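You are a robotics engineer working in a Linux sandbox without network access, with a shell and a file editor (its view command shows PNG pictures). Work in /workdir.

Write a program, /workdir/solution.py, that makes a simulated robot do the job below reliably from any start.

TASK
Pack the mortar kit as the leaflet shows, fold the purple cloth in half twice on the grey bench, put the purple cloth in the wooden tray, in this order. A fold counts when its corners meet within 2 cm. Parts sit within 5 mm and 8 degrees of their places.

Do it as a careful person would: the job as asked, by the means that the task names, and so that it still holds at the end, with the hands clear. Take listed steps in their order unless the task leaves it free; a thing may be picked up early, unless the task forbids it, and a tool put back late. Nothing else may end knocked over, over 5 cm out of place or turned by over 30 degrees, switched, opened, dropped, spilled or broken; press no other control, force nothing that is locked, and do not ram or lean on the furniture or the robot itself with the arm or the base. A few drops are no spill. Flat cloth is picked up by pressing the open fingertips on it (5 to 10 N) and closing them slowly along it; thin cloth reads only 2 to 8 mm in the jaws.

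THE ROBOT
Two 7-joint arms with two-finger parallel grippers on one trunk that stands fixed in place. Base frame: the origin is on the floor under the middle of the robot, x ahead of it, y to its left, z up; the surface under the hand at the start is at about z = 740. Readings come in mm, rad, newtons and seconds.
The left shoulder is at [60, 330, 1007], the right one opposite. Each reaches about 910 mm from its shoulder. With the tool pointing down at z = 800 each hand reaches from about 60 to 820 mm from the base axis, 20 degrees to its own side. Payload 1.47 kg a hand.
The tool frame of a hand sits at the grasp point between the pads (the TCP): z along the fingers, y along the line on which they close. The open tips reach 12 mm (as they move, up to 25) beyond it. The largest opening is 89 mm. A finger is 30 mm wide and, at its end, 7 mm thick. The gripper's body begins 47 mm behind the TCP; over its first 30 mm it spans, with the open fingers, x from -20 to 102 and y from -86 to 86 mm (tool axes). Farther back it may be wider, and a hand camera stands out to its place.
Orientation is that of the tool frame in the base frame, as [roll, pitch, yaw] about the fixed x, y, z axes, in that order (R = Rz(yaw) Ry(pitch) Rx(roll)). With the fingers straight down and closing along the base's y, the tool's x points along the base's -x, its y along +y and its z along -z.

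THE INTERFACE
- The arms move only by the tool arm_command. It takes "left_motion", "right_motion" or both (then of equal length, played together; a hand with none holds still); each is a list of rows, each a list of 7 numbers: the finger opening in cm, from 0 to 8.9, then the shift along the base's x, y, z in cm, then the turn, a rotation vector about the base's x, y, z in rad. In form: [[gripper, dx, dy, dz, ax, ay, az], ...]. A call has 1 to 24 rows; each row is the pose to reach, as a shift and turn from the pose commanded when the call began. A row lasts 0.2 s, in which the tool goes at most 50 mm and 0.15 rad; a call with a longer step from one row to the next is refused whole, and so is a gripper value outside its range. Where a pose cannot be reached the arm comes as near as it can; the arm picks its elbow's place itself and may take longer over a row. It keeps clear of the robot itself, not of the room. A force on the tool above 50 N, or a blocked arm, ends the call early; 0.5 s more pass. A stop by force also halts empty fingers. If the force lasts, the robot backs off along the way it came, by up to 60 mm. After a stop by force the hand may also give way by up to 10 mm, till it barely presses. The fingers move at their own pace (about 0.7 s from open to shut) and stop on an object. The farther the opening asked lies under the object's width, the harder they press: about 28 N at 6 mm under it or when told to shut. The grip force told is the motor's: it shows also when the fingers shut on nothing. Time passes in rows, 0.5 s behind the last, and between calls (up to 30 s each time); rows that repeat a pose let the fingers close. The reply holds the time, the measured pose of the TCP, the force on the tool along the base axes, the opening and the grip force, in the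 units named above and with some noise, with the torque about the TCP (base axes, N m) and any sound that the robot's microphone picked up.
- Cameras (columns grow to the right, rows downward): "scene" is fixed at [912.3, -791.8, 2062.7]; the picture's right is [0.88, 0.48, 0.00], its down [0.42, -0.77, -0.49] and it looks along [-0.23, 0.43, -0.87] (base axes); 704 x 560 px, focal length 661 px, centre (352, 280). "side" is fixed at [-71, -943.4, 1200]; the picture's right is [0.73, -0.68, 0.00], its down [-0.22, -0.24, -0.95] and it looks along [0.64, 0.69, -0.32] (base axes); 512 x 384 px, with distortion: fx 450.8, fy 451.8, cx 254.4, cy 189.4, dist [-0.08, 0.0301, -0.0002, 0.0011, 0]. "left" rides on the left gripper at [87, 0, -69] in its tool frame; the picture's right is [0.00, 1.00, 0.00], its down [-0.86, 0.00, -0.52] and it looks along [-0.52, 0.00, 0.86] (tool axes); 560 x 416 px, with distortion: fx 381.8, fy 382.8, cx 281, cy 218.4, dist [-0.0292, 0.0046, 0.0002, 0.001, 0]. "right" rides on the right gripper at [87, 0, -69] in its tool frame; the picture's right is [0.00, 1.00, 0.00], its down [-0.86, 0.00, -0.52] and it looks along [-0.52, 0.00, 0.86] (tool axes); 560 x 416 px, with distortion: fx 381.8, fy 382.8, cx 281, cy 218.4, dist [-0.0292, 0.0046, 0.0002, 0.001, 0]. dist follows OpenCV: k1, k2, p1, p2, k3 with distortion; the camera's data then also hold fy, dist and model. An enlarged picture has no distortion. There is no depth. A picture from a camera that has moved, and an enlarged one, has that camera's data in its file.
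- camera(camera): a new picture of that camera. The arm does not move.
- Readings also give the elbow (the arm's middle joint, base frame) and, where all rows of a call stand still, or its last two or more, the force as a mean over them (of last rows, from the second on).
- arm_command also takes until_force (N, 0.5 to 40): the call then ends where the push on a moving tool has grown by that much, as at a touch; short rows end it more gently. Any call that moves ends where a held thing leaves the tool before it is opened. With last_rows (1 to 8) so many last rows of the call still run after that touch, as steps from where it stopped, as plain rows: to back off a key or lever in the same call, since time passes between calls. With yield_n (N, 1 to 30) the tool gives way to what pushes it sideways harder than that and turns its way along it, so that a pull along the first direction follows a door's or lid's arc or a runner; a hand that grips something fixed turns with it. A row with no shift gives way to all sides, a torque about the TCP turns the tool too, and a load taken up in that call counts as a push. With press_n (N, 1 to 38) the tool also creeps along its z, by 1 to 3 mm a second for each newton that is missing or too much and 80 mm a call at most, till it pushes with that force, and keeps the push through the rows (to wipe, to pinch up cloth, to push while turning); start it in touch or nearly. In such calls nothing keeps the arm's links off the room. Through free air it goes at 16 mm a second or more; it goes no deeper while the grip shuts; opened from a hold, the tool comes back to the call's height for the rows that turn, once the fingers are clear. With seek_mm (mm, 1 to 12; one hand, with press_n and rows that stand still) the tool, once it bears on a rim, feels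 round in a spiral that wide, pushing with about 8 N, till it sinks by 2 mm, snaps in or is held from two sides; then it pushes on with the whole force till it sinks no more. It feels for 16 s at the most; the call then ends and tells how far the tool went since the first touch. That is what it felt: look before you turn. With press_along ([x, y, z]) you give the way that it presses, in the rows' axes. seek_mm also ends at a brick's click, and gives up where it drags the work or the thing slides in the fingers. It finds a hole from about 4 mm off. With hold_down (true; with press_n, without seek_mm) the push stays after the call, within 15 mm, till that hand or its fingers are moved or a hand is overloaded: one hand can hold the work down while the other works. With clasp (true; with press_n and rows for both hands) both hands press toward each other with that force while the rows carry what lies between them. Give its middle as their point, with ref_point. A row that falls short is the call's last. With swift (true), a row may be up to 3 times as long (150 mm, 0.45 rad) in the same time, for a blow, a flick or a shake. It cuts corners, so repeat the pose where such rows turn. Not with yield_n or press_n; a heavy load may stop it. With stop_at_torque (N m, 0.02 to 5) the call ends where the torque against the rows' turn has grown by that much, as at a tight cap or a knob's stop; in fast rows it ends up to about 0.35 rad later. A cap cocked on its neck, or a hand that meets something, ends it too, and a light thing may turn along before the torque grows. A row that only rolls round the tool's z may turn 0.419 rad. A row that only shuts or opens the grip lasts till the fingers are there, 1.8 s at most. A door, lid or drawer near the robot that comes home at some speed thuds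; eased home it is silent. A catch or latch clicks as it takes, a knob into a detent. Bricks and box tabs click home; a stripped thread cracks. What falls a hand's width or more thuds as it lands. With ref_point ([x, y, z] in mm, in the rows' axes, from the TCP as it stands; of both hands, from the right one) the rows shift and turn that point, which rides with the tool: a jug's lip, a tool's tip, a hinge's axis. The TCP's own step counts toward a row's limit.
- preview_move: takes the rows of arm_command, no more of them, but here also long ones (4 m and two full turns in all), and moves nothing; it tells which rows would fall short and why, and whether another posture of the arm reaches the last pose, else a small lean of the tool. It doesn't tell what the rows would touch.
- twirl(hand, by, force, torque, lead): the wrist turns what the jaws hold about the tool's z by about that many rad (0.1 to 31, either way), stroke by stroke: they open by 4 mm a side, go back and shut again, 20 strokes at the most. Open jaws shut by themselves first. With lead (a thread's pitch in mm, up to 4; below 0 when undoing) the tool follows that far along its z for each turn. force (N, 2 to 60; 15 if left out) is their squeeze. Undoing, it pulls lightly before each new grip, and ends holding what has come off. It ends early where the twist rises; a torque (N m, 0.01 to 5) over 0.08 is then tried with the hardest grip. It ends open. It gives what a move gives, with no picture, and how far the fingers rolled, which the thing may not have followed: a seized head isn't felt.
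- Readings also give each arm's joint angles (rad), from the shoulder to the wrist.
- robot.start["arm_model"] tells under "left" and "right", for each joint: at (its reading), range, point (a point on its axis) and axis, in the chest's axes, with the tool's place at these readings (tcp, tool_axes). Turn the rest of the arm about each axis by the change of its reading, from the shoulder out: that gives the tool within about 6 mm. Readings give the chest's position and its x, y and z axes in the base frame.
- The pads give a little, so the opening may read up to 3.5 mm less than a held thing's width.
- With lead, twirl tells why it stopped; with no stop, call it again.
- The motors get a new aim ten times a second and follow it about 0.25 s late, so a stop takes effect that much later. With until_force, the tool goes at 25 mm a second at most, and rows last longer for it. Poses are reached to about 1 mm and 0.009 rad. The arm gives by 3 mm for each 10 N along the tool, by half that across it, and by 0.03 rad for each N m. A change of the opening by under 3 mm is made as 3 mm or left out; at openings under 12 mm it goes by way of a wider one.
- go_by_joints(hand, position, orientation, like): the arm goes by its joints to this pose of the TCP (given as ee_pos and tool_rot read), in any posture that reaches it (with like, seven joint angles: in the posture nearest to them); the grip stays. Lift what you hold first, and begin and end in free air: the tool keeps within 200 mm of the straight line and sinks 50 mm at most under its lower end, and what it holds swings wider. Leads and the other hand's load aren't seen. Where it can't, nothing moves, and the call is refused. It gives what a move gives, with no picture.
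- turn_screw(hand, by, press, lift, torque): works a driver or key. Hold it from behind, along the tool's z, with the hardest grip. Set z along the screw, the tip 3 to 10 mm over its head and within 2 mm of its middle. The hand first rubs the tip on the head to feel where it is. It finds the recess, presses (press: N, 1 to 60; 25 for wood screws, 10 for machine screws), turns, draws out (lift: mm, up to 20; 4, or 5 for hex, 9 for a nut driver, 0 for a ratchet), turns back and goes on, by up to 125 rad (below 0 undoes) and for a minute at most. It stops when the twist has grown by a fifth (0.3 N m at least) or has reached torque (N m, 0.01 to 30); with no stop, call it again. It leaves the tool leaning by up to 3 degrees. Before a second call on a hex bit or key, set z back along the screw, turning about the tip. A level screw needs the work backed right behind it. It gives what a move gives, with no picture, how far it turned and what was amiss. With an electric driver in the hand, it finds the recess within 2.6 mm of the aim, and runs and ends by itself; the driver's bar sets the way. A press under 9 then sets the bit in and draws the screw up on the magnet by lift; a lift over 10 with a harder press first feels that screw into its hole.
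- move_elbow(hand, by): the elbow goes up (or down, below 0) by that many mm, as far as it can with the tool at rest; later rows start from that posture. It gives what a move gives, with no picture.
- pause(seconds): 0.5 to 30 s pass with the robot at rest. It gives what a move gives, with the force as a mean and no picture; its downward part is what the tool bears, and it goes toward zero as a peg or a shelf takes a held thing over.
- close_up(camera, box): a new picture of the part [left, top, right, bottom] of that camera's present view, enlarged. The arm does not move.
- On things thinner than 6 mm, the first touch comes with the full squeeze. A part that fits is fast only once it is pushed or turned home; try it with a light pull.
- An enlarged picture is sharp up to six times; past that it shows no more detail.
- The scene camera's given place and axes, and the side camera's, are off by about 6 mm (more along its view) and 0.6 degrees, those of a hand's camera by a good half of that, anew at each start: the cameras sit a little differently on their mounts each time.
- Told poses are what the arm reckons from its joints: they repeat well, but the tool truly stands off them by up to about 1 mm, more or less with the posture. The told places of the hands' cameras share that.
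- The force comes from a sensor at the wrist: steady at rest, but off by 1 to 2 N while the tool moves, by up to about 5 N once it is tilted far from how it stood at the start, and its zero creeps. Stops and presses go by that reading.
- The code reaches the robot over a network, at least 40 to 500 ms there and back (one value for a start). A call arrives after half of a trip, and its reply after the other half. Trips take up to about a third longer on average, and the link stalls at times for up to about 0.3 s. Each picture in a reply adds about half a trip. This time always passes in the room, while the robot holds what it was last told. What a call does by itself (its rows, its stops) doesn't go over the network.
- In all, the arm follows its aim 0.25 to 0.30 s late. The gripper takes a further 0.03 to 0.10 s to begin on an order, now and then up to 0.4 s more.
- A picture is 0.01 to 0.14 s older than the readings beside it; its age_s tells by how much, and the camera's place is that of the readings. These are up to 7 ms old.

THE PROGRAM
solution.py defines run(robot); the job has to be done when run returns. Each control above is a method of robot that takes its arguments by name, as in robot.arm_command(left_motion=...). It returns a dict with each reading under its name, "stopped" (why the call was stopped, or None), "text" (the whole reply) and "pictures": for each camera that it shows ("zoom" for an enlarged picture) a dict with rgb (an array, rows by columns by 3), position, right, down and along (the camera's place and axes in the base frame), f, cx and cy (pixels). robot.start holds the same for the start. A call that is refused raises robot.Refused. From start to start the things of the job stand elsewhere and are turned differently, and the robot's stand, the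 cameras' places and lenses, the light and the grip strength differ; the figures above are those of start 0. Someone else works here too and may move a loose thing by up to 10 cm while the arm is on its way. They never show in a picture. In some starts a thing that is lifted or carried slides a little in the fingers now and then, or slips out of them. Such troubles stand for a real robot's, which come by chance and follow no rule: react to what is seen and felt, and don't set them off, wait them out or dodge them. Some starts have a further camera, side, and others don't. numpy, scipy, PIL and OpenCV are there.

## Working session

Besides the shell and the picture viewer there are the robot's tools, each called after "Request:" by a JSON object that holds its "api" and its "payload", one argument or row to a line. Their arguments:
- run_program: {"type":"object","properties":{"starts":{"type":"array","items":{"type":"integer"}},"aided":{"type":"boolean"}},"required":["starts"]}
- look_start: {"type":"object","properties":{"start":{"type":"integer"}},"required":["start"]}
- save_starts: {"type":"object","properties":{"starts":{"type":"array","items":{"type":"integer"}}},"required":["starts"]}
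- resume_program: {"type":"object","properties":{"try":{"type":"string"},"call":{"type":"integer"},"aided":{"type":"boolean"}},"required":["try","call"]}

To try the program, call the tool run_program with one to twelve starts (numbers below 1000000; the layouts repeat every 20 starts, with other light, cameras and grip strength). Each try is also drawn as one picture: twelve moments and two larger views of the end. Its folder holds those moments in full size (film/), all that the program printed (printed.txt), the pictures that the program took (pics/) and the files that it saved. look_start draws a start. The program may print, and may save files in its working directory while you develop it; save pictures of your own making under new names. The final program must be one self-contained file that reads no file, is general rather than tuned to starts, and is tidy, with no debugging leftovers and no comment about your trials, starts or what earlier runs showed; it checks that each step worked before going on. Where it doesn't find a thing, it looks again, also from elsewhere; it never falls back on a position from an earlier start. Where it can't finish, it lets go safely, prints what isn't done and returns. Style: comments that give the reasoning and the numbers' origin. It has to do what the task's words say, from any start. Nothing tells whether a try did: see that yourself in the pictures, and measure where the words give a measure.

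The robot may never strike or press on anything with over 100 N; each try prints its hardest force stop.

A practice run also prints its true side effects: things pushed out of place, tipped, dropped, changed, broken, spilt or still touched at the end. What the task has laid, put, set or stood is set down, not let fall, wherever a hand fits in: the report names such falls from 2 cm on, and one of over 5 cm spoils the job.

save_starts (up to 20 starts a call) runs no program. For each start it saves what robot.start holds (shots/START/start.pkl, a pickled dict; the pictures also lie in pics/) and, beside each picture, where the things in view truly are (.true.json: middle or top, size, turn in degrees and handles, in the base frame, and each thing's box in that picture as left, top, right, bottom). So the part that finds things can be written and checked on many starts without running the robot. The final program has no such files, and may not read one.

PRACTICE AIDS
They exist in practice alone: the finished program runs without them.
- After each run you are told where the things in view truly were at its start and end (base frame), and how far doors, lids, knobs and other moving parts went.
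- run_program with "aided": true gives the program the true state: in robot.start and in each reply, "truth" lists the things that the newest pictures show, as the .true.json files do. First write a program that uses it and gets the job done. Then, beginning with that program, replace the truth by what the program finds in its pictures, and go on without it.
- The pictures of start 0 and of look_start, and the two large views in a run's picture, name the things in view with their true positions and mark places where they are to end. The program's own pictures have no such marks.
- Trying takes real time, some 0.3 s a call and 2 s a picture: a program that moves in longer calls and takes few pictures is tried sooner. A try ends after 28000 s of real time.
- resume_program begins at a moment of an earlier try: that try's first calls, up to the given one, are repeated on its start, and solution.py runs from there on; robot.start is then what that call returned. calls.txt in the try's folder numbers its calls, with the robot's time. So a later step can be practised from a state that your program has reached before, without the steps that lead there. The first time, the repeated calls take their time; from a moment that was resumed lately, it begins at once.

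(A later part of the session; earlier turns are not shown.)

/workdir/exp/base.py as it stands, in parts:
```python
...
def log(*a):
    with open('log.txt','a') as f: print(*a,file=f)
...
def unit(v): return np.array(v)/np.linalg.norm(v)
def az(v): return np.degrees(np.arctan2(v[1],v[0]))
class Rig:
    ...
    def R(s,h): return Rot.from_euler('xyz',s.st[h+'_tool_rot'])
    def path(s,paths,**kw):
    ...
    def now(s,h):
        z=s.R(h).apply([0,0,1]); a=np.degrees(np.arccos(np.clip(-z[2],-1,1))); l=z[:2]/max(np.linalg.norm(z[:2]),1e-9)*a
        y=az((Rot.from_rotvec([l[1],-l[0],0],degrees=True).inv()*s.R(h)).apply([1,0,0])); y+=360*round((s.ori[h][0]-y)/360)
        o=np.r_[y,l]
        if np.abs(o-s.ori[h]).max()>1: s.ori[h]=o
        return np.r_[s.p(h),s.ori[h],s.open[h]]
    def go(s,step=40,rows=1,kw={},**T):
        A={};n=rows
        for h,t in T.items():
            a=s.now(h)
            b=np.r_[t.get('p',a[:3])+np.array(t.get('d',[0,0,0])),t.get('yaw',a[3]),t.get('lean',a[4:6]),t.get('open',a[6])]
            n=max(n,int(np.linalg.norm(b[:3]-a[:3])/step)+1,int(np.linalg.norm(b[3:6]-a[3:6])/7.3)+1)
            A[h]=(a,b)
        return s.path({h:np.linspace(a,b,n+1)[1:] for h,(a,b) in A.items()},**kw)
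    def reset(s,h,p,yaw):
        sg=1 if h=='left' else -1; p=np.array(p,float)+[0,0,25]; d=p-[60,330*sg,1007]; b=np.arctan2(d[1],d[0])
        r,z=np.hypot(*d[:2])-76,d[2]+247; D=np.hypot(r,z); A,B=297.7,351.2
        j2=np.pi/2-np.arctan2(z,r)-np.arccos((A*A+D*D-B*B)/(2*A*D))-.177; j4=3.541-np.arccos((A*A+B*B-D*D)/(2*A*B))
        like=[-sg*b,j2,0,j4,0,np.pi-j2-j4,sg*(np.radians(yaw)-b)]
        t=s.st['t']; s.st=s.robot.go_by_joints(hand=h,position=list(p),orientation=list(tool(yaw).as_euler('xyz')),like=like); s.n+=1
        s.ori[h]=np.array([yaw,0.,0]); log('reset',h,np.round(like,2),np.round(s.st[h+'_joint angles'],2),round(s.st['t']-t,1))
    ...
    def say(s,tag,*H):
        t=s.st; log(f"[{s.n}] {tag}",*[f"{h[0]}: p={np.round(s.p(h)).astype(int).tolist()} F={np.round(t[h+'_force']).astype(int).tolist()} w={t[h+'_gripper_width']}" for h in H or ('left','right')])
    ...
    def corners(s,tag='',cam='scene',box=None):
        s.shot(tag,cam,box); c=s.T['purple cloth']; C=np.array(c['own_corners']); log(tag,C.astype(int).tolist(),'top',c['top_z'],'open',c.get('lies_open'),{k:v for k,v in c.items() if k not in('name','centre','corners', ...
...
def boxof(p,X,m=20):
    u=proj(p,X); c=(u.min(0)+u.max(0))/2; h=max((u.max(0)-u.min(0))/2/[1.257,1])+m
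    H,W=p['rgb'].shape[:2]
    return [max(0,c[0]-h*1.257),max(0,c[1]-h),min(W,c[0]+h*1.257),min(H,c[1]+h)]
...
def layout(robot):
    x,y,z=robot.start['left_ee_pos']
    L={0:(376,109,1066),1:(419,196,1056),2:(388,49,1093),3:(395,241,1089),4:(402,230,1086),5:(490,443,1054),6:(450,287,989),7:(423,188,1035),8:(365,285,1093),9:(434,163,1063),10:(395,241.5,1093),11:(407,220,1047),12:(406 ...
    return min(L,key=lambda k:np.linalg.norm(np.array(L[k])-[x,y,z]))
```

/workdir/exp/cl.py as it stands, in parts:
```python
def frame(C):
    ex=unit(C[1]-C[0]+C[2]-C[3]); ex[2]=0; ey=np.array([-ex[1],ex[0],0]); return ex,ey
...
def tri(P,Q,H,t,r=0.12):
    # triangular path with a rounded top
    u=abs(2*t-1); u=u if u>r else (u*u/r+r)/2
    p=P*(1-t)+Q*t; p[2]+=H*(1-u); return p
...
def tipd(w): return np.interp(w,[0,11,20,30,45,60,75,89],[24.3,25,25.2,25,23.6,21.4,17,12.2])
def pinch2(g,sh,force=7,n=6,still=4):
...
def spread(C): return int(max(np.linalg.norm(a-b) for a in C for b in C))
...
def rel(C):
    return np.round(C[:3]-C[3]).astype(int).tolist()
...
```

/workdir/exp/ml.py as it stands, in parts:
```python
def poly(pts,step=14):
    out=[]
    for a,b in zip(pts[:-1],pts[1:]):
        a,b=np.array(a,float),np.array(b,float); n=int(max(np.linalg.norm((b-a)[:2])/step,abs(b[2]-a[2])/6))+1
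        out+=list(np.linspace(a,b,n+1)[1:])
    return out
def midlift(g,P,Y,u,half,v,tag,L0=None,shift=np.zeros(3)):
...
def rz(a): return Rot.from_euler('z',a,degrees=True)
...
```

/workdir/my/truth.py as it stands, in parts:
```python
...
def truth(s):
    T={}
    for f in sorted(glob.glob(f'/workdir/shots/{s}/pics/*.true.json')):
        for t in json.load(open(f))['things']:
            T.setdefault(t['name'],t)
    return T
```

```bash
cd /workdir && cat exp/cl.py exp/ml.py exp/e15.py; cat my/last.sh my/rel.py my/truth.py my/mont.py
```

```text
def frame(C):
    ex=unit(C[1]-C[0]+C[2]-C[3]); ex[2]=0; ey=np.array([-ex[1],ex[0],0]); return ex,ey
def drag(g,C,back,W=44):
    ex,ey=frame(C); a=az(ex)
    P={'right':C[0]+ex*35+ey*35,'left':C[3]+ex*35-ey*35}; Y={'right':90+a,'left':-90+a}
    g.go(**{h:dict(p=[*P[h][:2],840],yaw=Y[h],open=W) for h in P})
    g.go(**{h:dict(p=[*P[h][:2],752]) for h in P})
    for h in P: g.go(step=2,kw=dict(until_force=2),**{h:dict(d=[0,0,-20])})
    A={}
    for h in P:
        a=g.now(h); b=a.copy(); b[:3]-=ex*back; A[h]=np.r_[[a]*3,np.linspace(a,b,11)[1:]]
    g.path(A,press_n=4); g.say('dragged')
    g.go(**{h:dict(d=[0,0,60]) for h in P})
def tri(P,Q,H,t,r=0.12):
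    # triangular path with a rounded top
    u=abs(2*t-1); u=u if u>r else (u*u/r+r)/2
    p=P*(1-t)+Q*t; p[2]+=H*(1-u); return p
def fold1(g,C,v,box):
    ex,ey=frame(C); a=az(ex); W=v['W']
    inw={'right':ey,'left':-ey}; K={'right':C[1],'left':C[2]}; N={'right':C[0],'left':C[3]}
    ia,ib=W/2+v.get('a',7),v.get('b',15); Y={'right':90+a,'left':-90+a}; sh={h:-ex*W/2*v.get('sh',1) for h in K}
    P={h:K[h]-ex*ia+inw[h]*ib for h in K}
    g.go(**{h:dict(p=[*P[h][:2],800],yaw=Y[h],open=W) for h in P})
    g.go(**{h:dict(p=[*P[h][:2],724+tipd(W)]) for h in P})
    pinch2(g,sh,v.get('F',6))
    g.shot('l1','left')
    P={h:g.p(h)+inw[h]*v.get('slack',2) for h in P}
    Q={h:N[h]+ex*v['end']+inw[h]*(ib+v.get('slack',2))+[0,0,v['z']] for h in P}
    for k,(t0,t1) in enumerate([(0,.5),(.5,1)]):
        g.path({h:[np.r_[tri(P[h],Q[h],v['H'],t),Y[h],v['lean']*t,0,0] for t in np.linspace(t0,t1,13)[1:]] for h in P}); g.say('arc')
        pass
    g.shot('l2','left')
    g.go(rows=4,**{h:dict(open=v['O'],d=-ex*v.get('od',0)) for h in P})
    g.corners('l3','left')
    g.go(step=10,**{h:dict(d=-ex*v['sweep'][0]+[0,0,v['sweep'][1]]) for h in P})
    g.go(**{h:dict(d=[0,0,60]) for h in P})
def overview(g,C,tag,box):
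    c=C.mean(0)
    g.go(left=dict(p=[400,300,950],lean=[0,0],open=89),right=dict(p=[c[0],c[1]+90,990],yaw=90,lean=[0,15],open=89))
    C=g.corners('c'+tag,box=box); g.shot('r'+tag,'right'); return C
def tipd(w): return np.interp(w,[0,11,20,30,45,60,75,89],[24.3,25,25.2,25,23.6,21.4,17,12.2])
def pinch2(g,sh,force=7,n=6,still=4):
    for h in sh: g.go(step=2,kw=dict(until_force=3),**{h:dict(d=[0,0,-20])})
    P={}
    for h in sh:
        a=g.now(h); b=a.copy(); b[:3]+=sh[h]; b[6]=0
        P[h]=np.r_[[a]*still,np.linspace(a,b,max(n,int(a[6]/7))+1)[1:],[b]*3]
        P[h][:,2]+=tipd(P[h][:,6])-tipd(a[6])
    g.path(P,press_n=force)

def clear(g):
    spots=[[-40,-50],[40,-50]]; B=np.array(g.T['kit board']['centre']) if 'kit board' in g.T else None
    C=np.array(g.T['purple cloth']['own_corners']); T=dict(g.T); k=0
    for n in ('powder scoop','knobbed cover','small brush'):
        if n not in T: continue
        c=np.array(T[n]['centre'])
        if c[1]>C[3,1]+70: continue
        y=T[n]['yaw'] if n!='knobbed cover' else -90
        y=(y+150)%180-150
        g.go(step=48,left=dict(p=[c[0],c[1],830],yaw=y,open=70)); g.go(left=dict(p=[c[0],c[1],742])); g.go(rows=4,left=dict(open=0))
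        g.go(left=dict(d=[0,0,70])); g.go(step=48,left=dict(p=[B[0]-55+55*k,B[1],810],yaw=-90)); g.go(left=dict(d=[0,0,-38])); g.go(rows=3,left=dict(open=60)); g.go(left=dict(d=[0,0,80])); k+=1
def fold2(g,C,v,box,h):
    # right end onto left end
    ey=unit((C[3]+C[2]-C[0]-C[1])*[1,1,0]); ex=np.array([ey[1],-ey[0],0]); W=v['W']; Y=az(ex)
    K=C[0]+ex*v['mid']; N=C[3]+ex*v['mid']; K[2]=N[2]=741; N=N+ex*v.get('dx',0)
    P=K+ey*(W/2-5)
    g.go(**{h:dict(p=[*P[:2],830],yaw=Y,open=W,lean=[0,0])}); g.go(**{h:dict(p=[*P[:2],728+tipd(W)])})
    pinch2(g,{h:ey*W/2},v.get('F',6)); g.say('pinched2',h)
    g.corners('k1',h)
    P=g.p(h); Q=N-ey*v['end']+[0,0,v['z']]
    for k,(t0,t1) in enumerate([(0,.5),(.5,1)]):
        g.path({h:[np.r_[tri(P,Q,v['H'],t),Y,0,-v['lean']*t,0] for t in np.linspace(t0,t1,15)[1:]]}); g.say('arc',h)
        pass
    g.shot('k2',h)
    g.go(rows=4,**{h:dict(open=v['O'])})
    g.corners('k3',h)
    g.go(step=10,**{h:dict(d=ey*v['sweep'][0]+[0,0,v['sweep'][1]])})
    g.go(**{h:dict(d=[0,0,60])})
def spread(C): return int(max(np.linalg.norm(a-b) for a in C for b in C))
def closeview(g,C,tag,box,up=200):
    c=C.mean(0)+[60,-40,0]
    g.go(left=dict(p=[400,330,950],lean=[0,0],open=89),right=dict(p=[c[0],c[1]+20,740+up],yaw=90,lean=[0,10],open=89))
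    C=g.corners('c'+tag,box=box); g.shot('r'+tag,'right'); return C

def rel(C):
    return np.round(C[:3]-C[3]).astype(int).tolist()
def F1(W,b,**k): return dict(dict(W=W,b=b,a=-5,lean=25,H=115-(W-44)*.5,end=W-22,z=10,O=24,sweep=(W-4,0)),**k)
def F2(W,mid,**k): return dict(dict(W=W,mid=mid,dx=-8,lean=30,H=150-(W-50)*.5,end=W-14,z=16,O=28,sweep=(W+5,3)),**k)
def poly(pts,step=14):
    out=[]
    for a,b in zip(pts[:-1],pts[1:]):
        a,b=np.array(a,float),np.array(b,float); n=int(max(np.linalg.norm((b-a)[:2])/step,abs(b[2]-a[2])/6))+1
        out+=list(np.linspace(a,b,n+1)[1:])
    return out
def midlift(g,P,Y,u,half,v,tag,L0=None,shift=np.zeros(3)):
    W=v['W']; L0=L0 or {h:np.zeros(2) for h in P}
    g.go(**{h:dict(p=[*P[h][:2],830],yaw=Y[h],open=W,lean=L0[h]) for h in P})
    g.go(**{h:dict(p=[*P[h][:2],v.get('z0',724)+tipd(W)]) for h in P}); g.say('above'+tag,*P)
    pinch2(g,{h:np.zeros(3) for h in P},v['F'],n=v.get('n',10)); g.say('pinched'+tag,*P)
    h0=list(P)[0]; g.shot('p'+tag,h0)
    c=np.mean([P[h] for h in P],0); hang=half-W/2
    S={h:np.r_[P[h][:2]+(unit((c-P[h])[:2])*2 if len(P)>1 else 0),740] for h in P}
    def row(h,a,z,ln,k=1): return np.r_[S[h]+u*a+[0,0,z]+shift*k,Y[h],L0[h]-u[:2]*ln,0]
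    end=v['end']; zf=v['z']; ln=v['lean']
    a2=end-(hang-20-zf)*v.get('slope',1.1); a1=a2-v.get('run',90)
    g.path({h:[row(h,0,(hang+25)*t,0,0) for t in np.linspace(0,1,9)[1:]]+[row(h,a1*t,hang+25,0,t) for t in np.linspace(0,1,8)[1:]]+[row(h,a1,hang+25,0)]*3 for h in P}); g.say('up'+tag,*P)
    g.shot('u'+tag,'scene',g.box)
    g.path({h:[row(h,*q) for q in poly([(a1,hang+25,0),(a2,hang-20,ln*.3),(end,zf,ln)])] for h in P}); g.say('down'+tag,*P)
    g.shot('d'+tag,h0)
    g.go(rows=4,**{h:dict(open=v['O']) for h in P})
    g.go(step=12,**{h:dict(d=u*(W/2+20)+[0,0,v.get('sz',15)]) for h in P})
    g.go(**{h:dict(d=[0,0,60]) for h in P})
def rz(a): return Rot.from_euler('z',a,degrees=True)
def turn(g,c,ey,c2,ang,r=125):
    y=az(ey)-90-45; S={'left':1,'right':-1}
    g.go(**{h:dict(p=[*(c+ey*r*k)[:2],800],yaw=y,open=40,lean=[0,0]) for h,k in S.items()})
    g.go(**{h:dict(p=[*(c+ey*r*k)[:2],750]) for h,k in S.items()})
    for h in S: g.go(step=2,kw=dict(until_force=2),**{h:dict(d=[0,0,-20])})
    g.path({h:[np.r_[(c*(1-t)+c2*t+rz(ang*t).apply(ey)*r*k)[:2],g.p(h)[2],y+ang*t,0,0,40] for t in np.r_[0,0,np.linspace(0,1,21)]] for h,k in S.items()},press_n=4); g.say('turned')
    g.go(**{h:dict(d=[0,0,60]) for h in S})
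def transfer(g,K,n,tray,v):
    # K: middle of the crease; n: outward normal
    h='right'; W=v['W']; Y=az(n)+90; Y=(Y+180)%360-180; P=K-n*(W/2-v['off'])
    g.go(right=dict(p=[*P[:2],830],yaw=Y,open=W,lean=[0,0])); g.go(right=dict(p=[*P[:2],732+tipd(W)]))
    pinch2(g,{h:-n*W/2*v['sh']},v['F'],n=8); g.say('pinched3',h); g.shot('p3',h)
    hang=181-W/2+min(v['off'],0); P=g.p(h); c=np.array(tray['centre']); c[2]=745; a=tray['yaw']; u=rz(a).apply([1,0,0])*v['dir']; Y2=a+90
    top=hang+55
    g.path({h:[np.r_[P[:2]-n[:2]*hang*.5*t,741+top*t,Y,0,0,0] for t in np.linspace(0,1,15)[1:]]})
    def row(a,z,ln): return np.r_[c+u*a+[0,0,z],Y2,-u[:2]*ln,0]
    g.go(step=25,right=dict(p=row(-105,top,0)[:3],yaw=Y2)); g.go(rows=4,right=dict(p=row(-105,hang+15,0)[:3])); g.shot('u3','scene',g.tbox); g.shot('v3',h)
    g.path({h:[row(*q) for q in poly([(-105,hang+15,0),(-40,hang-25,10),(v['end'],v['z'],v['lean'])])]}); g.say('down3',h)
    g.go(rows=4,right=dict(open=30)); g.go(step=10,right=dict(d=u*20+[0,0,30])); g.go(right=dict(d=[0,0,80]))
    g.go(right=dict(p=[c[0]-70,c[1],950],lean=[10,0],open=89)); C=g.corners('c6',box=g.tbox); g.shot('r6',h); log('spread6',spread(C),rel(C))
A=dict(W=54,F=8,b=12,z=16,lean=20,O=24,run=70)
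B=dict(W=46,at=64,F=6,H=150,end=42,z=14,O=26,sweep=45,sz=0,dx=7,dir=1,spots=(14,48,82))
D=dict(W=48,off=-10,sh=0,F=8,end=65,hi=60,at=68,mode='x')
V={1:({},{}),3:(dict(spots=(48,14)),dict(off=-26)),15:(dict(z=10),dict(at=40)),16:(dict(z=18,sz=-8),dict(mode='y')),
   8:(dict(dir=-1),dict(off=-12,at=60)),19:(dict(dir=-1),dict(W=44,off=5,sh=1,at=60)),5:({},dict(W=62,off=-6,at=55)),10:(dict(dir=-1),dict(mode='y',at=60))}
def flip(g,C,v):
    h='right'; ey=unit((C[3]+C[2]-C[0]-C[1])*[1,1,0]); ex=np.array([ey[1],-ey[0],0]); W=v['W']; Y=az(ex)
    if v['dir']<0: ey=-ey; C=C[::-1]
    K=(C[0]+C[1])/2-ex*v['at']; N=(C[2]+C[3])/2-ex*(v['at']-v['dx']); K[2]=N[2]=741
    P=K+ey*(W/2-5)
    g.go(right=dict(p=[*P[:2],810],yaw=Y,open=W,lean=[0,0])); g.go(right=dict(p=[*P[:2],728+tipd(W)]))
    pinch2(g,{h:ey*W/2},v['F']); g.say('pinched2',h)
    P=g.p(h); Q=N-ey*v['end']+[0,0,v['z']]
    g.path({h:[np.r_[tri(P,Q,v['H'],t),Y,0,0,0] for t in np.linspace(0,1,25)[1:]]}); g.say('arc',h)
    g.go(rows=4,right=dict(open=v['O'])); g.go(step=10,right=dict(d=ey*v['sweep']+[0,0,v['sz']])); g.go(right=dict(d=[0,0,45]))
    E=(C[3]+C[2])/2; E[2]=0
    for dx in v['spots']:
        p=E-ex*dx
        g.go(right=dict(p=p-ey*36+[0,0,780],open=0)); g.go(right=dict(p=p-ey*36+[0,0,754])); g.go(step=8,right=dict(p=p-ey*8+[0,0,749]))
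        g.path({h:[g.now(h)]*4},press_n=6); g.go(right=dict(d=[0,0,30]))
    return ex,ey
def slide(g,K,n,tray,v):
    h='right'; W=v['W']; t0=90 if v['mode']=='x' else 0; Y=az(n)+t0; P=K-n*(W/2-v['off'] if t0 else 14)
    g.go(right=dict(p=[*P[:2],810],yaw=Y,open=W,lean=[0,0])); g.go(right=dict(p=[*P[:2],732+tipd(W)]))
    pinch2(g,{h:-n*W/2*v['sh']},v['F'],n=8); g.say('pinched3',h); g.corners('p3',h)
    P=g.p(h); c=np.array(tray['top']); a=tray['yaw']; u=rz(a).apply([1,0,0]); Y2=a+t0
    Q=c-u*150; Q[2]=740+v['hi']; L=np.linalg.norm((Q-P)[:2]); R=[]
    if (Q-P)@n<60: Q=P+u*40; Q[2]=740+v['hi']; L=40
    for t in np.linspace(0,1,15)[1:]:
        p=(1-t)**3*P+3*t*(1-t)**2*(P+n*L/3)+3*t*t*(1-t)*(Q-u*L/3)+t**3*Q; p[2]=741+v['hi']*min(1,t*1.6); R.append(np.r_[p,Y+(Y2-Y)*t,0,0,0])
    g.path({h:R}); g.corners('u3','scene',g.tbox)
    g.go(step=14,right=dict(p=c-u*30+[0,0,v['hi']-5])); g.go(step=10,right=dict(p=c+u*v['end']+[0,0,12])); g.corners('v3',h)
    g.go(step=2,kw=dict(until_force=4),right=dict(d=[0,0,-20])); g.say('down3',h)
    a=g.now(h); b=a.copy(); b[6]=W+4; R=np.linspace(a,b,9); R[:,2]+=tipd(R[:,6])-tipd(0)
    g.path({h:np.r_[R,[R[-1]]*2]}); g.say('open3',h); g.go(right=dict(d=[0,0,80]))
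    g.go(right=dict(p=[c[0]+10,c[1],960],lean=[0,0],yaw=0,open=89)); C=g.corners('r6',h); log('spread6',spread(C),rel(C))
def run(robot):
    g=Rig(robot); sc=robot.start['pictures']['scene']; b,d=V[layout(robot)]; log(b,d); a=A; b={**B,**b}; d={**D,**d}
    g.T={t['name']:t for t in robot.start['truth']}; C=np.array(g.T['purple cloth']['own_corners']); box=g.box=boxof(sc,np.r_[C,C+[-30,0,100]])
    tray=dict(g.T['wipe tray']); g.tbox=boxof(sc,np.array(tray['top'])+np.array([[120,330,0],[-120,330,0],[120,-130,0],[-120,-130,0]]))
    c0=C.mean(0); ex,ey=frame(C); y=az(ex); a['end']=c0[0]-475
    g.reset('left',[500,250,950],-90); g.reset('right',[500,-300,950],90)
    midlift(g,{'left':(C[2]+C[3])/2-ey*a['b'],'right':(C[0]+C[1])/2+ey*a['b']},{'left':y-90,'right':y+90},-ex,141.5,a,'1')
    g.go(left=dict(p=[400,400,950],yaw=0,lean=[0,0]),right=dict(p=[500,c0[1]-60,930],yaw=0,lean=[0,0]))
    C=g.corners('c4','right'); log('gaps',np.round(C[1]-C[0]),np.round(C[2]-C[3]))
    ex,ey=flip(g,C,b); c=C.mean(0)+ey*90
    g.go(right=dict(p=[540,c[1],930],open=89)); C=g.corners('r5','right'); log('spread',spread(C),rel(C))
    if b['dir']>0: slide(g,C.mean(0)-ey*177-ex*d['at'],-ey,tray,d)
    else: slide(g,C.mean(0)-ex*d['at'],ey,tray,d)
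# last.sh width names... : logs + montage for all starts of the last run_program call
cd /workdir; P=$(ls -d runs/* | tail -1 | sed 's/_.*//'); W=$1; shift; L=""
for r in $(ls -d /workdir/${P}_* | sort -V); do echo "== $r"; grep -E "${G:-.}" $r/log.txt | cut -c1-${CUT:-150}; for n in "$@"; do if [ -f $r/$n.png ]; then L="$L $r/$n.png"; else L="$L /workdir/my/blank.png"; fi; done; done
[ $# -gt 0 ] && python3 my/mont.py ${COLS:-$#} $W $L
import sys,re,glob,numpy as np
P=sorted(glob.glob('/workdir/runs/*'))[-1].split('_')[0]
for r in sorted(glob.glob(P+'_*'),key=lambda s:int(s.split('start')[1])):
    L=open(r+'/log.txt').read().split('\n'); print('==',r.split('/')[-1],L[0][:110])
    for l in L:
        m=re.match(r'(\w+) (\[\[.*?\]\]) top (\S+) open (\S+)',l)
        if m and m[1] in sys.argv[1:]:
            C=np.array(eval(m[2])); print('  ',m[1],int(max(np.linalg.norm(a-b) for a in C for b in C)),(C[:3]-C[3]).tolist(),'z3',C[3,2],'top',m[3],m[4])
        elif re.match(r'STOP|SHORT',l): print('  ',l[:100])
import json,glob
def truth(s):
    T={}
    for f in sorted(glob.glob(f'/workdir/shots/{s}/pics/*.true.json')):
        for t in json.load(open(f))['things']:
            T.setdefault(t['name'],t)
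    return T
import sys,glob,cv2,numpy as np
# mont.py cols width name1 name2 ... (in the last run, or run given by RUN env) -> my/m.png
import os
run=os.environ.get('RUN') or sorted(glob.glob('/workdir/runs/*'))[-1]
cols=int(sys.argv[1]); W=int(sys.argv[2]); H=int(W*.77); I=[]
for n in sys.argv[3:]:
    for f in sorted(glob.glob(n if n.startswith('/') else f'{run}/{n}.png')):
        im=cv2.imread(f); s=min(W/im.shape[1],H/im.shape[0]); im=cv2.resize(im,None,fx=s,fy=s,interpolation=cv2.INTER_AREA)
        o=np.zeros((H,W,3),np.uint8); o[:im.shape[0],:im.shape[1]]=im[:H,:W]
        cv2.putText(o,os.path.basename(f)[:-4],(5,18),0,.6,(0,255,255),2); I.append(o)
while len(I)%cols: I.append(np.zeros((H,W,3),np.uint8))
cv2.imwrite('/workdir/my/m.png',np.vstack([np.hstack(I[i:i+cols]) for i in range(0,len(I),cols)]))
```

```bash
cd /workdir && ls runs/018_start1 runs/018_start1/film; cat runs/018_start1/log.txt; cat runs/018_start1/printed.txt; tail -45 runs/018_start1/calls.txt | cut -c1-160
```

```text
runs/018_start1:
c4.png
calls.txt
d1.png
film
film.png
log.txt
p1.png
p3.png
pics
printed.txt
r5.png
r6.png
solution.py
u1.png
u3.png
v3.png

runs/018_start1/film:
00_0s.png
01_12s.png
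02_20s.png
03_33s.png
04_45s.png
05_57s.png
06_62s.png
07_74s.png
08_85s.png
09_99s.png
10_106s.png
11_120s.png
{} {}
reset left [ 0.18 -0.08  0.    2.1   0.    1.11 -1.39] [ 0.19 -0.08 -0.01  2.1   0.    1.12 -1.39] 2.2
reset right [ 0.07 -0.1   0.    2.13  0.    1.11 -1.5 ] [ 0.03 -0.1   0.04  2.13  0.01  1.11 -1.51] 2.9
[4] above1 l: p=[574, 96, 746] F=[0, 0, 0] w=53.4 r: p=[549, -242, 746] F=[0, 0, 0] w=53.8
[7] pinched1 l: p=[576, 95, 741] F=[0, 0, 8] w=2.3 r: p=[550, -242, 741] F=[0, 0, 8] w=2.3
[9] up1 l: p=[643, 91, 873] F=[0, 0, 0] w=2.3 r: p=[617, -245, 874] F=[0, 0, 0] w=2.3
[11] down1 l: p=[487, 100, 756] F=[0, 0, 0] w=2.3 r: p=[463, -234, 756] F=[0, 0, 0] w=2.3
c4 [[581, -260, 741], [583, -256, 742], [611, 106, 742], [608, 103, 741]] top 758.0 open 0.53 {}
gaps [2. 4. 1.] [3. 3. 1.]
[21] pinched2 r: p=[523, -215, 742] F=[0, -2, 6] w=6.6
[22] arc r: p=[548, 69, 752] F=[0, 0, 0] w=7.0
r5 [[615, 109, 751], [615, 108, 747], [611, 108, 743], [608, 104, 741]] top 766.0 open 0.27 {}
spread 13 [[7, 5, 10], [7, 4, 6], [3, 4, 2]]
[46] pinched3 r: p=[536, -30, 745] F=[1, 0, 8] w=11.3
p3 [[622, 87, 750], [615, 96, 749], [613, 97, 743], [610, 94, 741]] top 777.0 open 0.24 {}
u3 [[782, -242, 750], [776, -230, 749], [774, -227, 743], [770, -230, 741]] top 819.0 open 0.22 {}
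v3 [[707, -428, 755], [702, -416, 754], [703, -413, 748], [700, -414, 746]] top 779.0 open 0.24 {}
[53] down3 r: p=[585, -508, 753] F=[-1, 0, 1] w=10.5
[54] open3 r: p=[584, -508, 750] F=[0, 0, 0] w=52.3
r6 [[708, -427, 754], [703, -415, 754], [703, -412, 748], [700, -414, 746]] top 779.0 open 0.27 {}
spread6 17 [[8, -13, 8], [3, -1, 8], [3, 2, 2]]
13 33.0 s arm_command
14 34.8 s arm_command
15 36.1 s arm_command
16 39.8 s arm_command
17 40.1 s camera
18 42.8 s arm_command
19 44.9 s arm_command
20 47.4 s arm_command
21 50.9 s arm_command
22 56.7 s arm_command
23 58.6 s arm_command
24 60.5 s arm_command
25 61.8 s arm_command
26 63.9 s arm_command
27 65.8 s arm_command
28 67.5 s arm_command
29 69.2 s arm_command
30 71.0 s arm_command
31 72.5 s arm_command
32 73.7 s arm_command
33 75.5 s arm_command
34 77.2 s arm_command
35 78.4 s arm_command
36 79.8 s arm_command
37 80.8 s arm_command
38 82.5 s arm_command
39 84.2 s arm_command
40 85.2 s arm_command
41 87.3 s arm_command
42 87.6 s camera
43 89.5 s arm_command
44 90.7 s arm_command
45 93.6 s arm_command
46 98.9 s arm_command
47 99.2 s camera
48 103.0 s arm_command
49 103.4 s close_up
50 106.2 s arm_command
51 109.4 s arm_command
52 109.7 s camera
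53 111.8 s arm_command
54 115.9 s arm_command
55 117.5 s arm_command
56 119.3 s arm_command
57 119.7 s camera
```

View /workdir/start0/pics/000_scene.png

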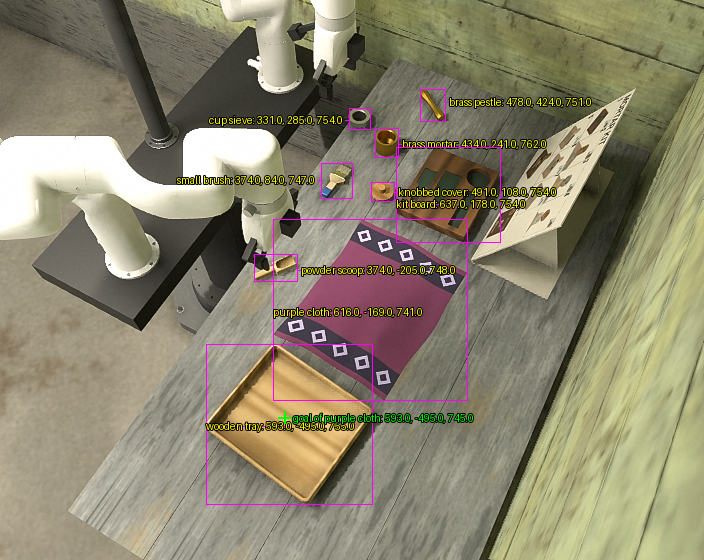

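```bash
cd /workdir && RUN=/workdir/runs/018_start1 python3 my/mont.py 3 520 c4 r5 p3 u3 v3 r6
```

```text
(no output)
```

View /workdir/my/m.png

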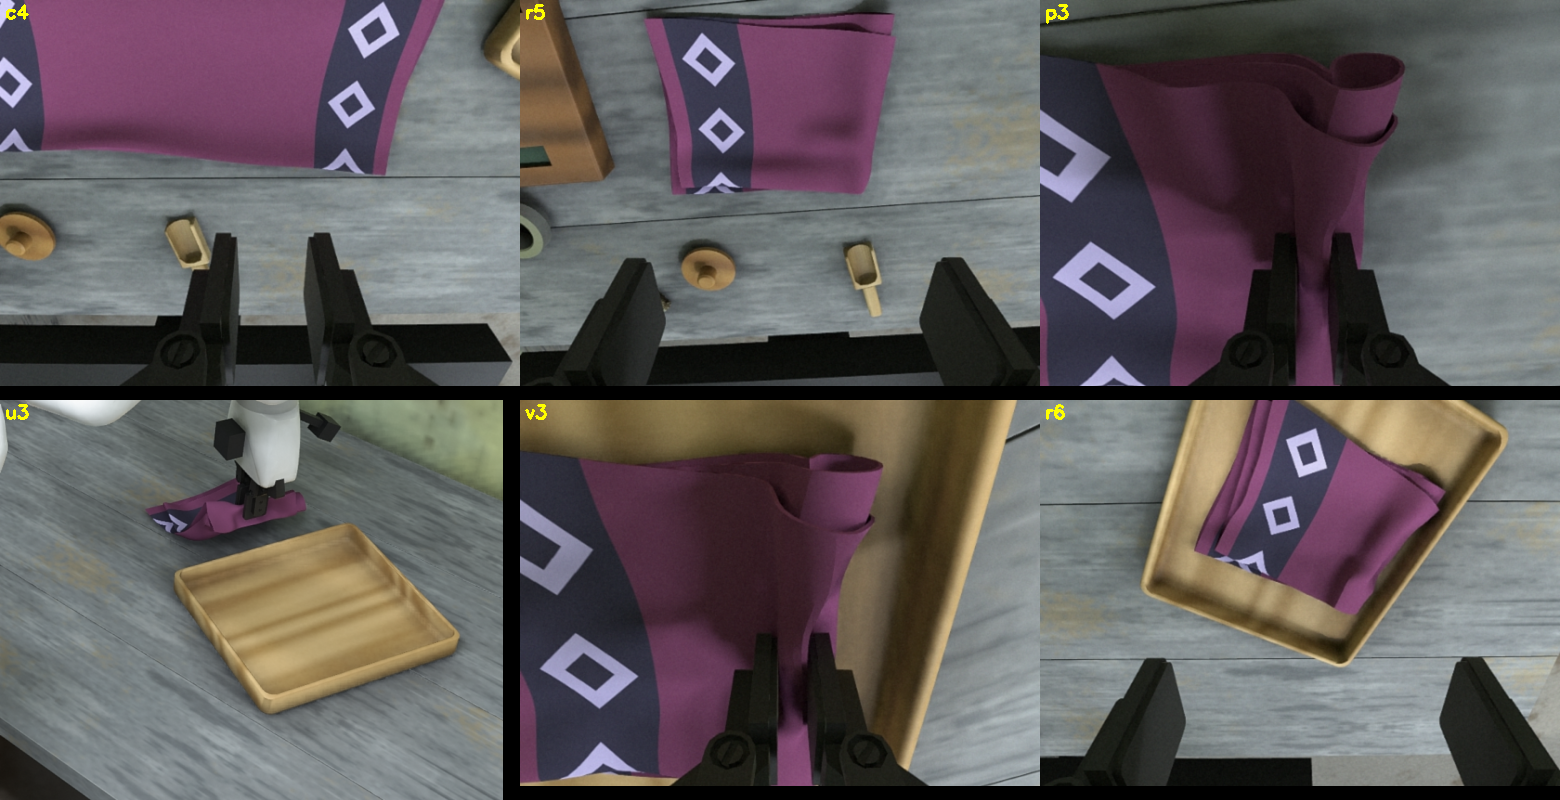

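```bash
cd /workdir && cat > exp/e16.py <<'EOF'
A=dict(W=54,F=8,b=12,z=16,lean=20,O=24,run=70)
B=dict(W=46,at=64,F=6,H=150,end=42,z=14,O=26,sweep=45,sz=0,dx=4,dir=1,spots=(14,48,82))
D=dict(W=48,off=-10,sh=0,F=8,end=65,hi=60,at=68,mode='x')
O=dict(mode='open',off=5,sh=1)
V={0:{},1:dict(sh=1),3:dict(F=18),15:dict(W=40,off=-8),16:dict(sh=1,F=15,W=54,off=-8),8:dict(at=95),
   19:dict(O,W=46,at=64,F=6),5:dict(O,W=54,at=64),10:dict(O,W=54,at=40),2:dict(O,W=60,off=8,at=50,F=12),4:dict(O,off=-12,sh=0,at=50,F=12),7:dict(O,W=50,at=25,F=8)}
def flip(g,C,v):
    h='right'; ey=unit((C[3]+C[2]-C[0]-C[1])*[1,1,0]); ex=np.array([ey[1],-ey[0],0]); W=v['W']; Y=az(ex)
    K=(C[0]+C[1])/2-ex*v['at']; N=(C[2]+C[3])/2-ex*(v['at']-v['dx']); K[2]=N[2]=741
    P=K+ey*(W/2-5)
    g.go(right=dict(p=[*P[:2],810],yaw=Y,open=W,lean=[0,0])); g.go(right=dict(p=[*P[:2],728+tipd(W)]))
    pinch2(g,{h:ey*W/2},v['F']); g.say('pinched2',h)
    P=g.p(h); Q=N-ey*v['end']+[0,0,v['z']]
    g.path({h:[np.r_[tri(P,Q,v['H'],t),Y,0,0,0] for t in np.linspace(0,1,25)[1:]]}); g.say('arc',h)
    g.go(rows=4,right=dict(open=v['O'])); g.go(step=10,right=dict(d=ey*v['sweep']+[0,0,v['sz']])); g.go(right=dict(d=[0,0,45]))
    E=(C[3]+C[2])/2; E[2]=0
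    hem(g,E,ex,ey,v['spots'],740)
    return ex,ey
def hem(g,E,ex,ey,spots,z,h='right'):
    for dx in spots:
        p=E-ex*dx
        a=g.now(h); a[6]=0; R=[a.copy() for i in range(4)]
        R[1][:3]=p-ey*36+[0,0,z+40]; R[2][:3]=p-ey*36+[0,0,z+14]; R[3][:3]=p-ey*8+[0,0,z+9]
        g.path({h:np.r_[np.linspace(R[0],R[1],max(4,int(np.linalg.norm((R[1]-R[0])[:3])/40)+2))[1:],np.linspace(R[1],R[2],3)[1:],np.linspace(R[2],R[3],5)[1:]]})
        g.path({h:[g.now(h)]*4},press_n=6); g.go(right=dict(d=[0,0,30]))
def slide(g,K,n,tray,v):
    h='right'; W=v['W']; t0=90; Y=az(n)+t0; P=K-n*(W/2-v['off'])
    g.go(right=dict(p=[*P[:2],810],yaw=Y,open=W,lean=[0,0])); g.go(right=dict(p=[*P[:2],732+tipd(W)]))
    pinch2(g,{h:-n*W/2*v['sh']},v['F'],n=8); g.say('pinched3',h); g.corners('p3',h)
    P=g.p(h); c=np.array(tray['top']); a=tray['yaw']; u=rz(a).apply([1,0,0]); Y2=a+t0
    Q=c-u*150; Q[2]=740+v['hi']; L=np.linalg.norm((Q-P)[:2]); R=[]
    if (Q-P)@n<60: Q=P+u*40; Q[2]=740+v['hi']; L=40
    for t in np.linspace(0,1,15)[1:]:
        p=(1-t)**3*P+3*t*(1-t)**2*(P+n*L/3)+3*t*t*(1-t)*(Q-u*L/3)+t**3*Q; p[2]=741+v['hi']*min(1,t*1.6); R.append(np.r_[p,Y+(Y2-Y)*t,0,0,0])
    g.path({h:R})
    g.go(step=14,right=dict(p=c-u*30+[0,0,v['hi']-5])); g.go(step=10,right=dict(p=c+u*(v['end']-W/2*v['sh'])+[0,0,12])); g.corners('v3',h)
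    g.go(step=2,kw=dict(until_force=4),right=dict(d=[0,0,-20])); g.say('down3',h)
    a=g.now(h); b=a.copy(); b[6]=W+4; b[:3]+=u*W/2*v['sh']; R=np.linspace(a,b,9); R[:,2]+=tipd(R[:,6])-tipd(0)
    g.path({h:np.r_[R,[R[-1]]*2]}); g.say('open3',h); g.go(right=dict(d=[0,0,80]))
    g.go(right=dict(p=[c[0]+10,c[1],960],lean=[0,0],yaw=0,open=89)); C=g.corners('r6',h); log('spread6',spread(C),rel(C))
def hang(g,K,n,tray,v):
    h='right'; W=v['W']; Y=az(n)-90; P=K-n*(W/2-v['off'])
    g.go(right=dict(p=[*P[:2],810],yaw=Y,open=W,lean=[0,0])); g.go(right=dict(p=[*P[:2],732+tipd(W)]))
    pinch2(g,{h:-n*W/2*v['sh']},v['F'],n=8); g.say('pinched3',h); g.corners('p3',h)
    P=g.p(h); c=np.array(tray['top']); c[2]=745; a=tray['yaw']; u=rz(a).apply([1,0,0]); Y2=a+90; L=178-W+v['off']; top=L+50
    g.path({h:[np.r_[P[:2]-n[:2]*L*min(1,t*top/L),741+top*t,Y,0,0,0] for t in np.linspace(0,1,15)[1:]]})
    def row(a,z): return np.r_[c+u*a+[0,0,z],Y2,0,0,0]
    g.go(step=20,right=dict(p=row(100,top)[:3],yaw=Y2)); g.go(rows=4,right=dict(p=row(100,L+18)[:3]))
    e=88-L
    g.path({h:[row(*q) for q in poly([(100,L+18),(70,L-20),(e,14)])]}); g.corners('v3',h)
    g.go(step=2,kw=dict(until_force=4),right=dict(d=[0,0,-20])); g.say('down3',h)
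    a=g.now(h); b=a.copy(); b[6]=W+4; b[:3]-=u*W/2*v['sh']; R=np.linspace(a,b,9); R[:,2]+=tipd(R[:,6])-tipd(0)
    g.path({h:np.r_[R,[R[-1]]*2]}); g.say('open3',h); g.go(right=dict(d=[0,0,80]))
    g.go(right=dict(p=[c[0]+10,c[1],960],lean=[0,0],yaw=Y2,open=89)); C=g.corners('r6',h); log('spread6',spread(C),rel(C))
    E=C.mean(0); E[2]=0; ey=-u; ex=np.array([ey[1],-ey[0],0]); E+=ey*(min((C-c)@ey).clip(0,200)+8-(E-c)@ey)
    hem(g,E,ex,ey,(14,48),745)
    g.go(right=dict(p=[c[0]+10,c[1],960],lean=[0,0],yaw=Y2,open=89)); C=g.corners('r7',h); log('spread7',spread(C),rel(C))
def run(robot):
    g=Rig(robot); sc=robot.start['pictures']['scene']; d=V[layout(robot)]; log(d); a=A; b=B; d={**D,**d}
    g.T={t['name']:t for t in robot.start['truth']}; C=np.array(g.T['purple cloth']['own_corners']); box=g.box=boxof(sc,np.r_[C,C+[-30,0,100]])
    tray=dict(g.T['wipe tray'])
    c0=C.mean(0); ex,ey=frame(C); y=az(ex); a['end']=c0[0]-(475 if c0[1]<-30 else 450)
    g.reset('left',[500,250,950],-90); g.reset('right',[500,-300,950],90)
    midlift(g,{'left':(C[2]+C[3])/2-ey*a['b'],'right':(C[0]+C[1])/2+ey*a['b']},{'left':y-90,'right':y+90},-ex,141.5,a,'1')
    g.go(left=dict(p=[400,450,950],yaw=0,lean=[0,0]),right=dict(p=[500,c0[1]-60,930],yaw=0,lean=[0,0]))
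    C=g.corners('c4','right'); log('gaps',np.round(C[1]-C[0]),np.round(C[2]-C[3]))
    ex,ey=flip(g,C,b); c=C.mean(0)+ey*90
    g.go(right=dict(p=[540,c[1],930],open=89)); C=g.corners('r5','right'); log('spread',spread(C),rel(C))
    if d['mode']=='x': slide(g,C.mean(0)-ey*177-ex*d['at'],-ey,tray,d)
    else:
        K=C.mean(0); K+=ey*(max(C@ey)-K@ey); hang(g,K-ex*d['at'],ey,tray,d)
EOF
sed -i "s/h0=list(P)\[0\]; g.shot('p'+tag,h0)/pass/; s/^    g.shot('u'+tag,'scene',g.box)/    pass/; s/^    g.shot('d'+tag,h0)/    pass/" exp/ml.py
cat exp/base.py exp/cl.py exp/ml.py exp/e16.py > solution.py; python3 -c "import solution"; python3 - <<'EOF'
import sys; sys.path.insert(0,'my')
from truth import truth
for s in range(20):
    T=truth(s); print(s,*[(n.split()[-1],[int(v) for v in T[n].get('centre',T[n].get('top'))[:2]]) for n in ('purple cloth','kit board','wooden tray','powder scoop','knobbed cover') if n in T], int(T['wooden tray']['yaw']))
EOF
```

```text
0 ('cloth', [616, -169]) ('board', [637, 178]) ('tray', [593, -495]) ('scoop', [374, -205]) ('cover', [491, 108]) -97
1 ('cloth', [565, -69]) ('board', [587, 278]) ('tray', [612, -449]) ('scoop', [346, -62]) ('cover', [378, 105]) -116
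2 ('cloth', [588, -151]) ('board', [587, 178]) ('tray', [535, -525]) ('scoop', [347, -5]) ('cover', [347, -221]) -110Traceback (most recent call last):
  File "<stdin>", line 4, in <module>
KeyError: 'wooden tray'
```

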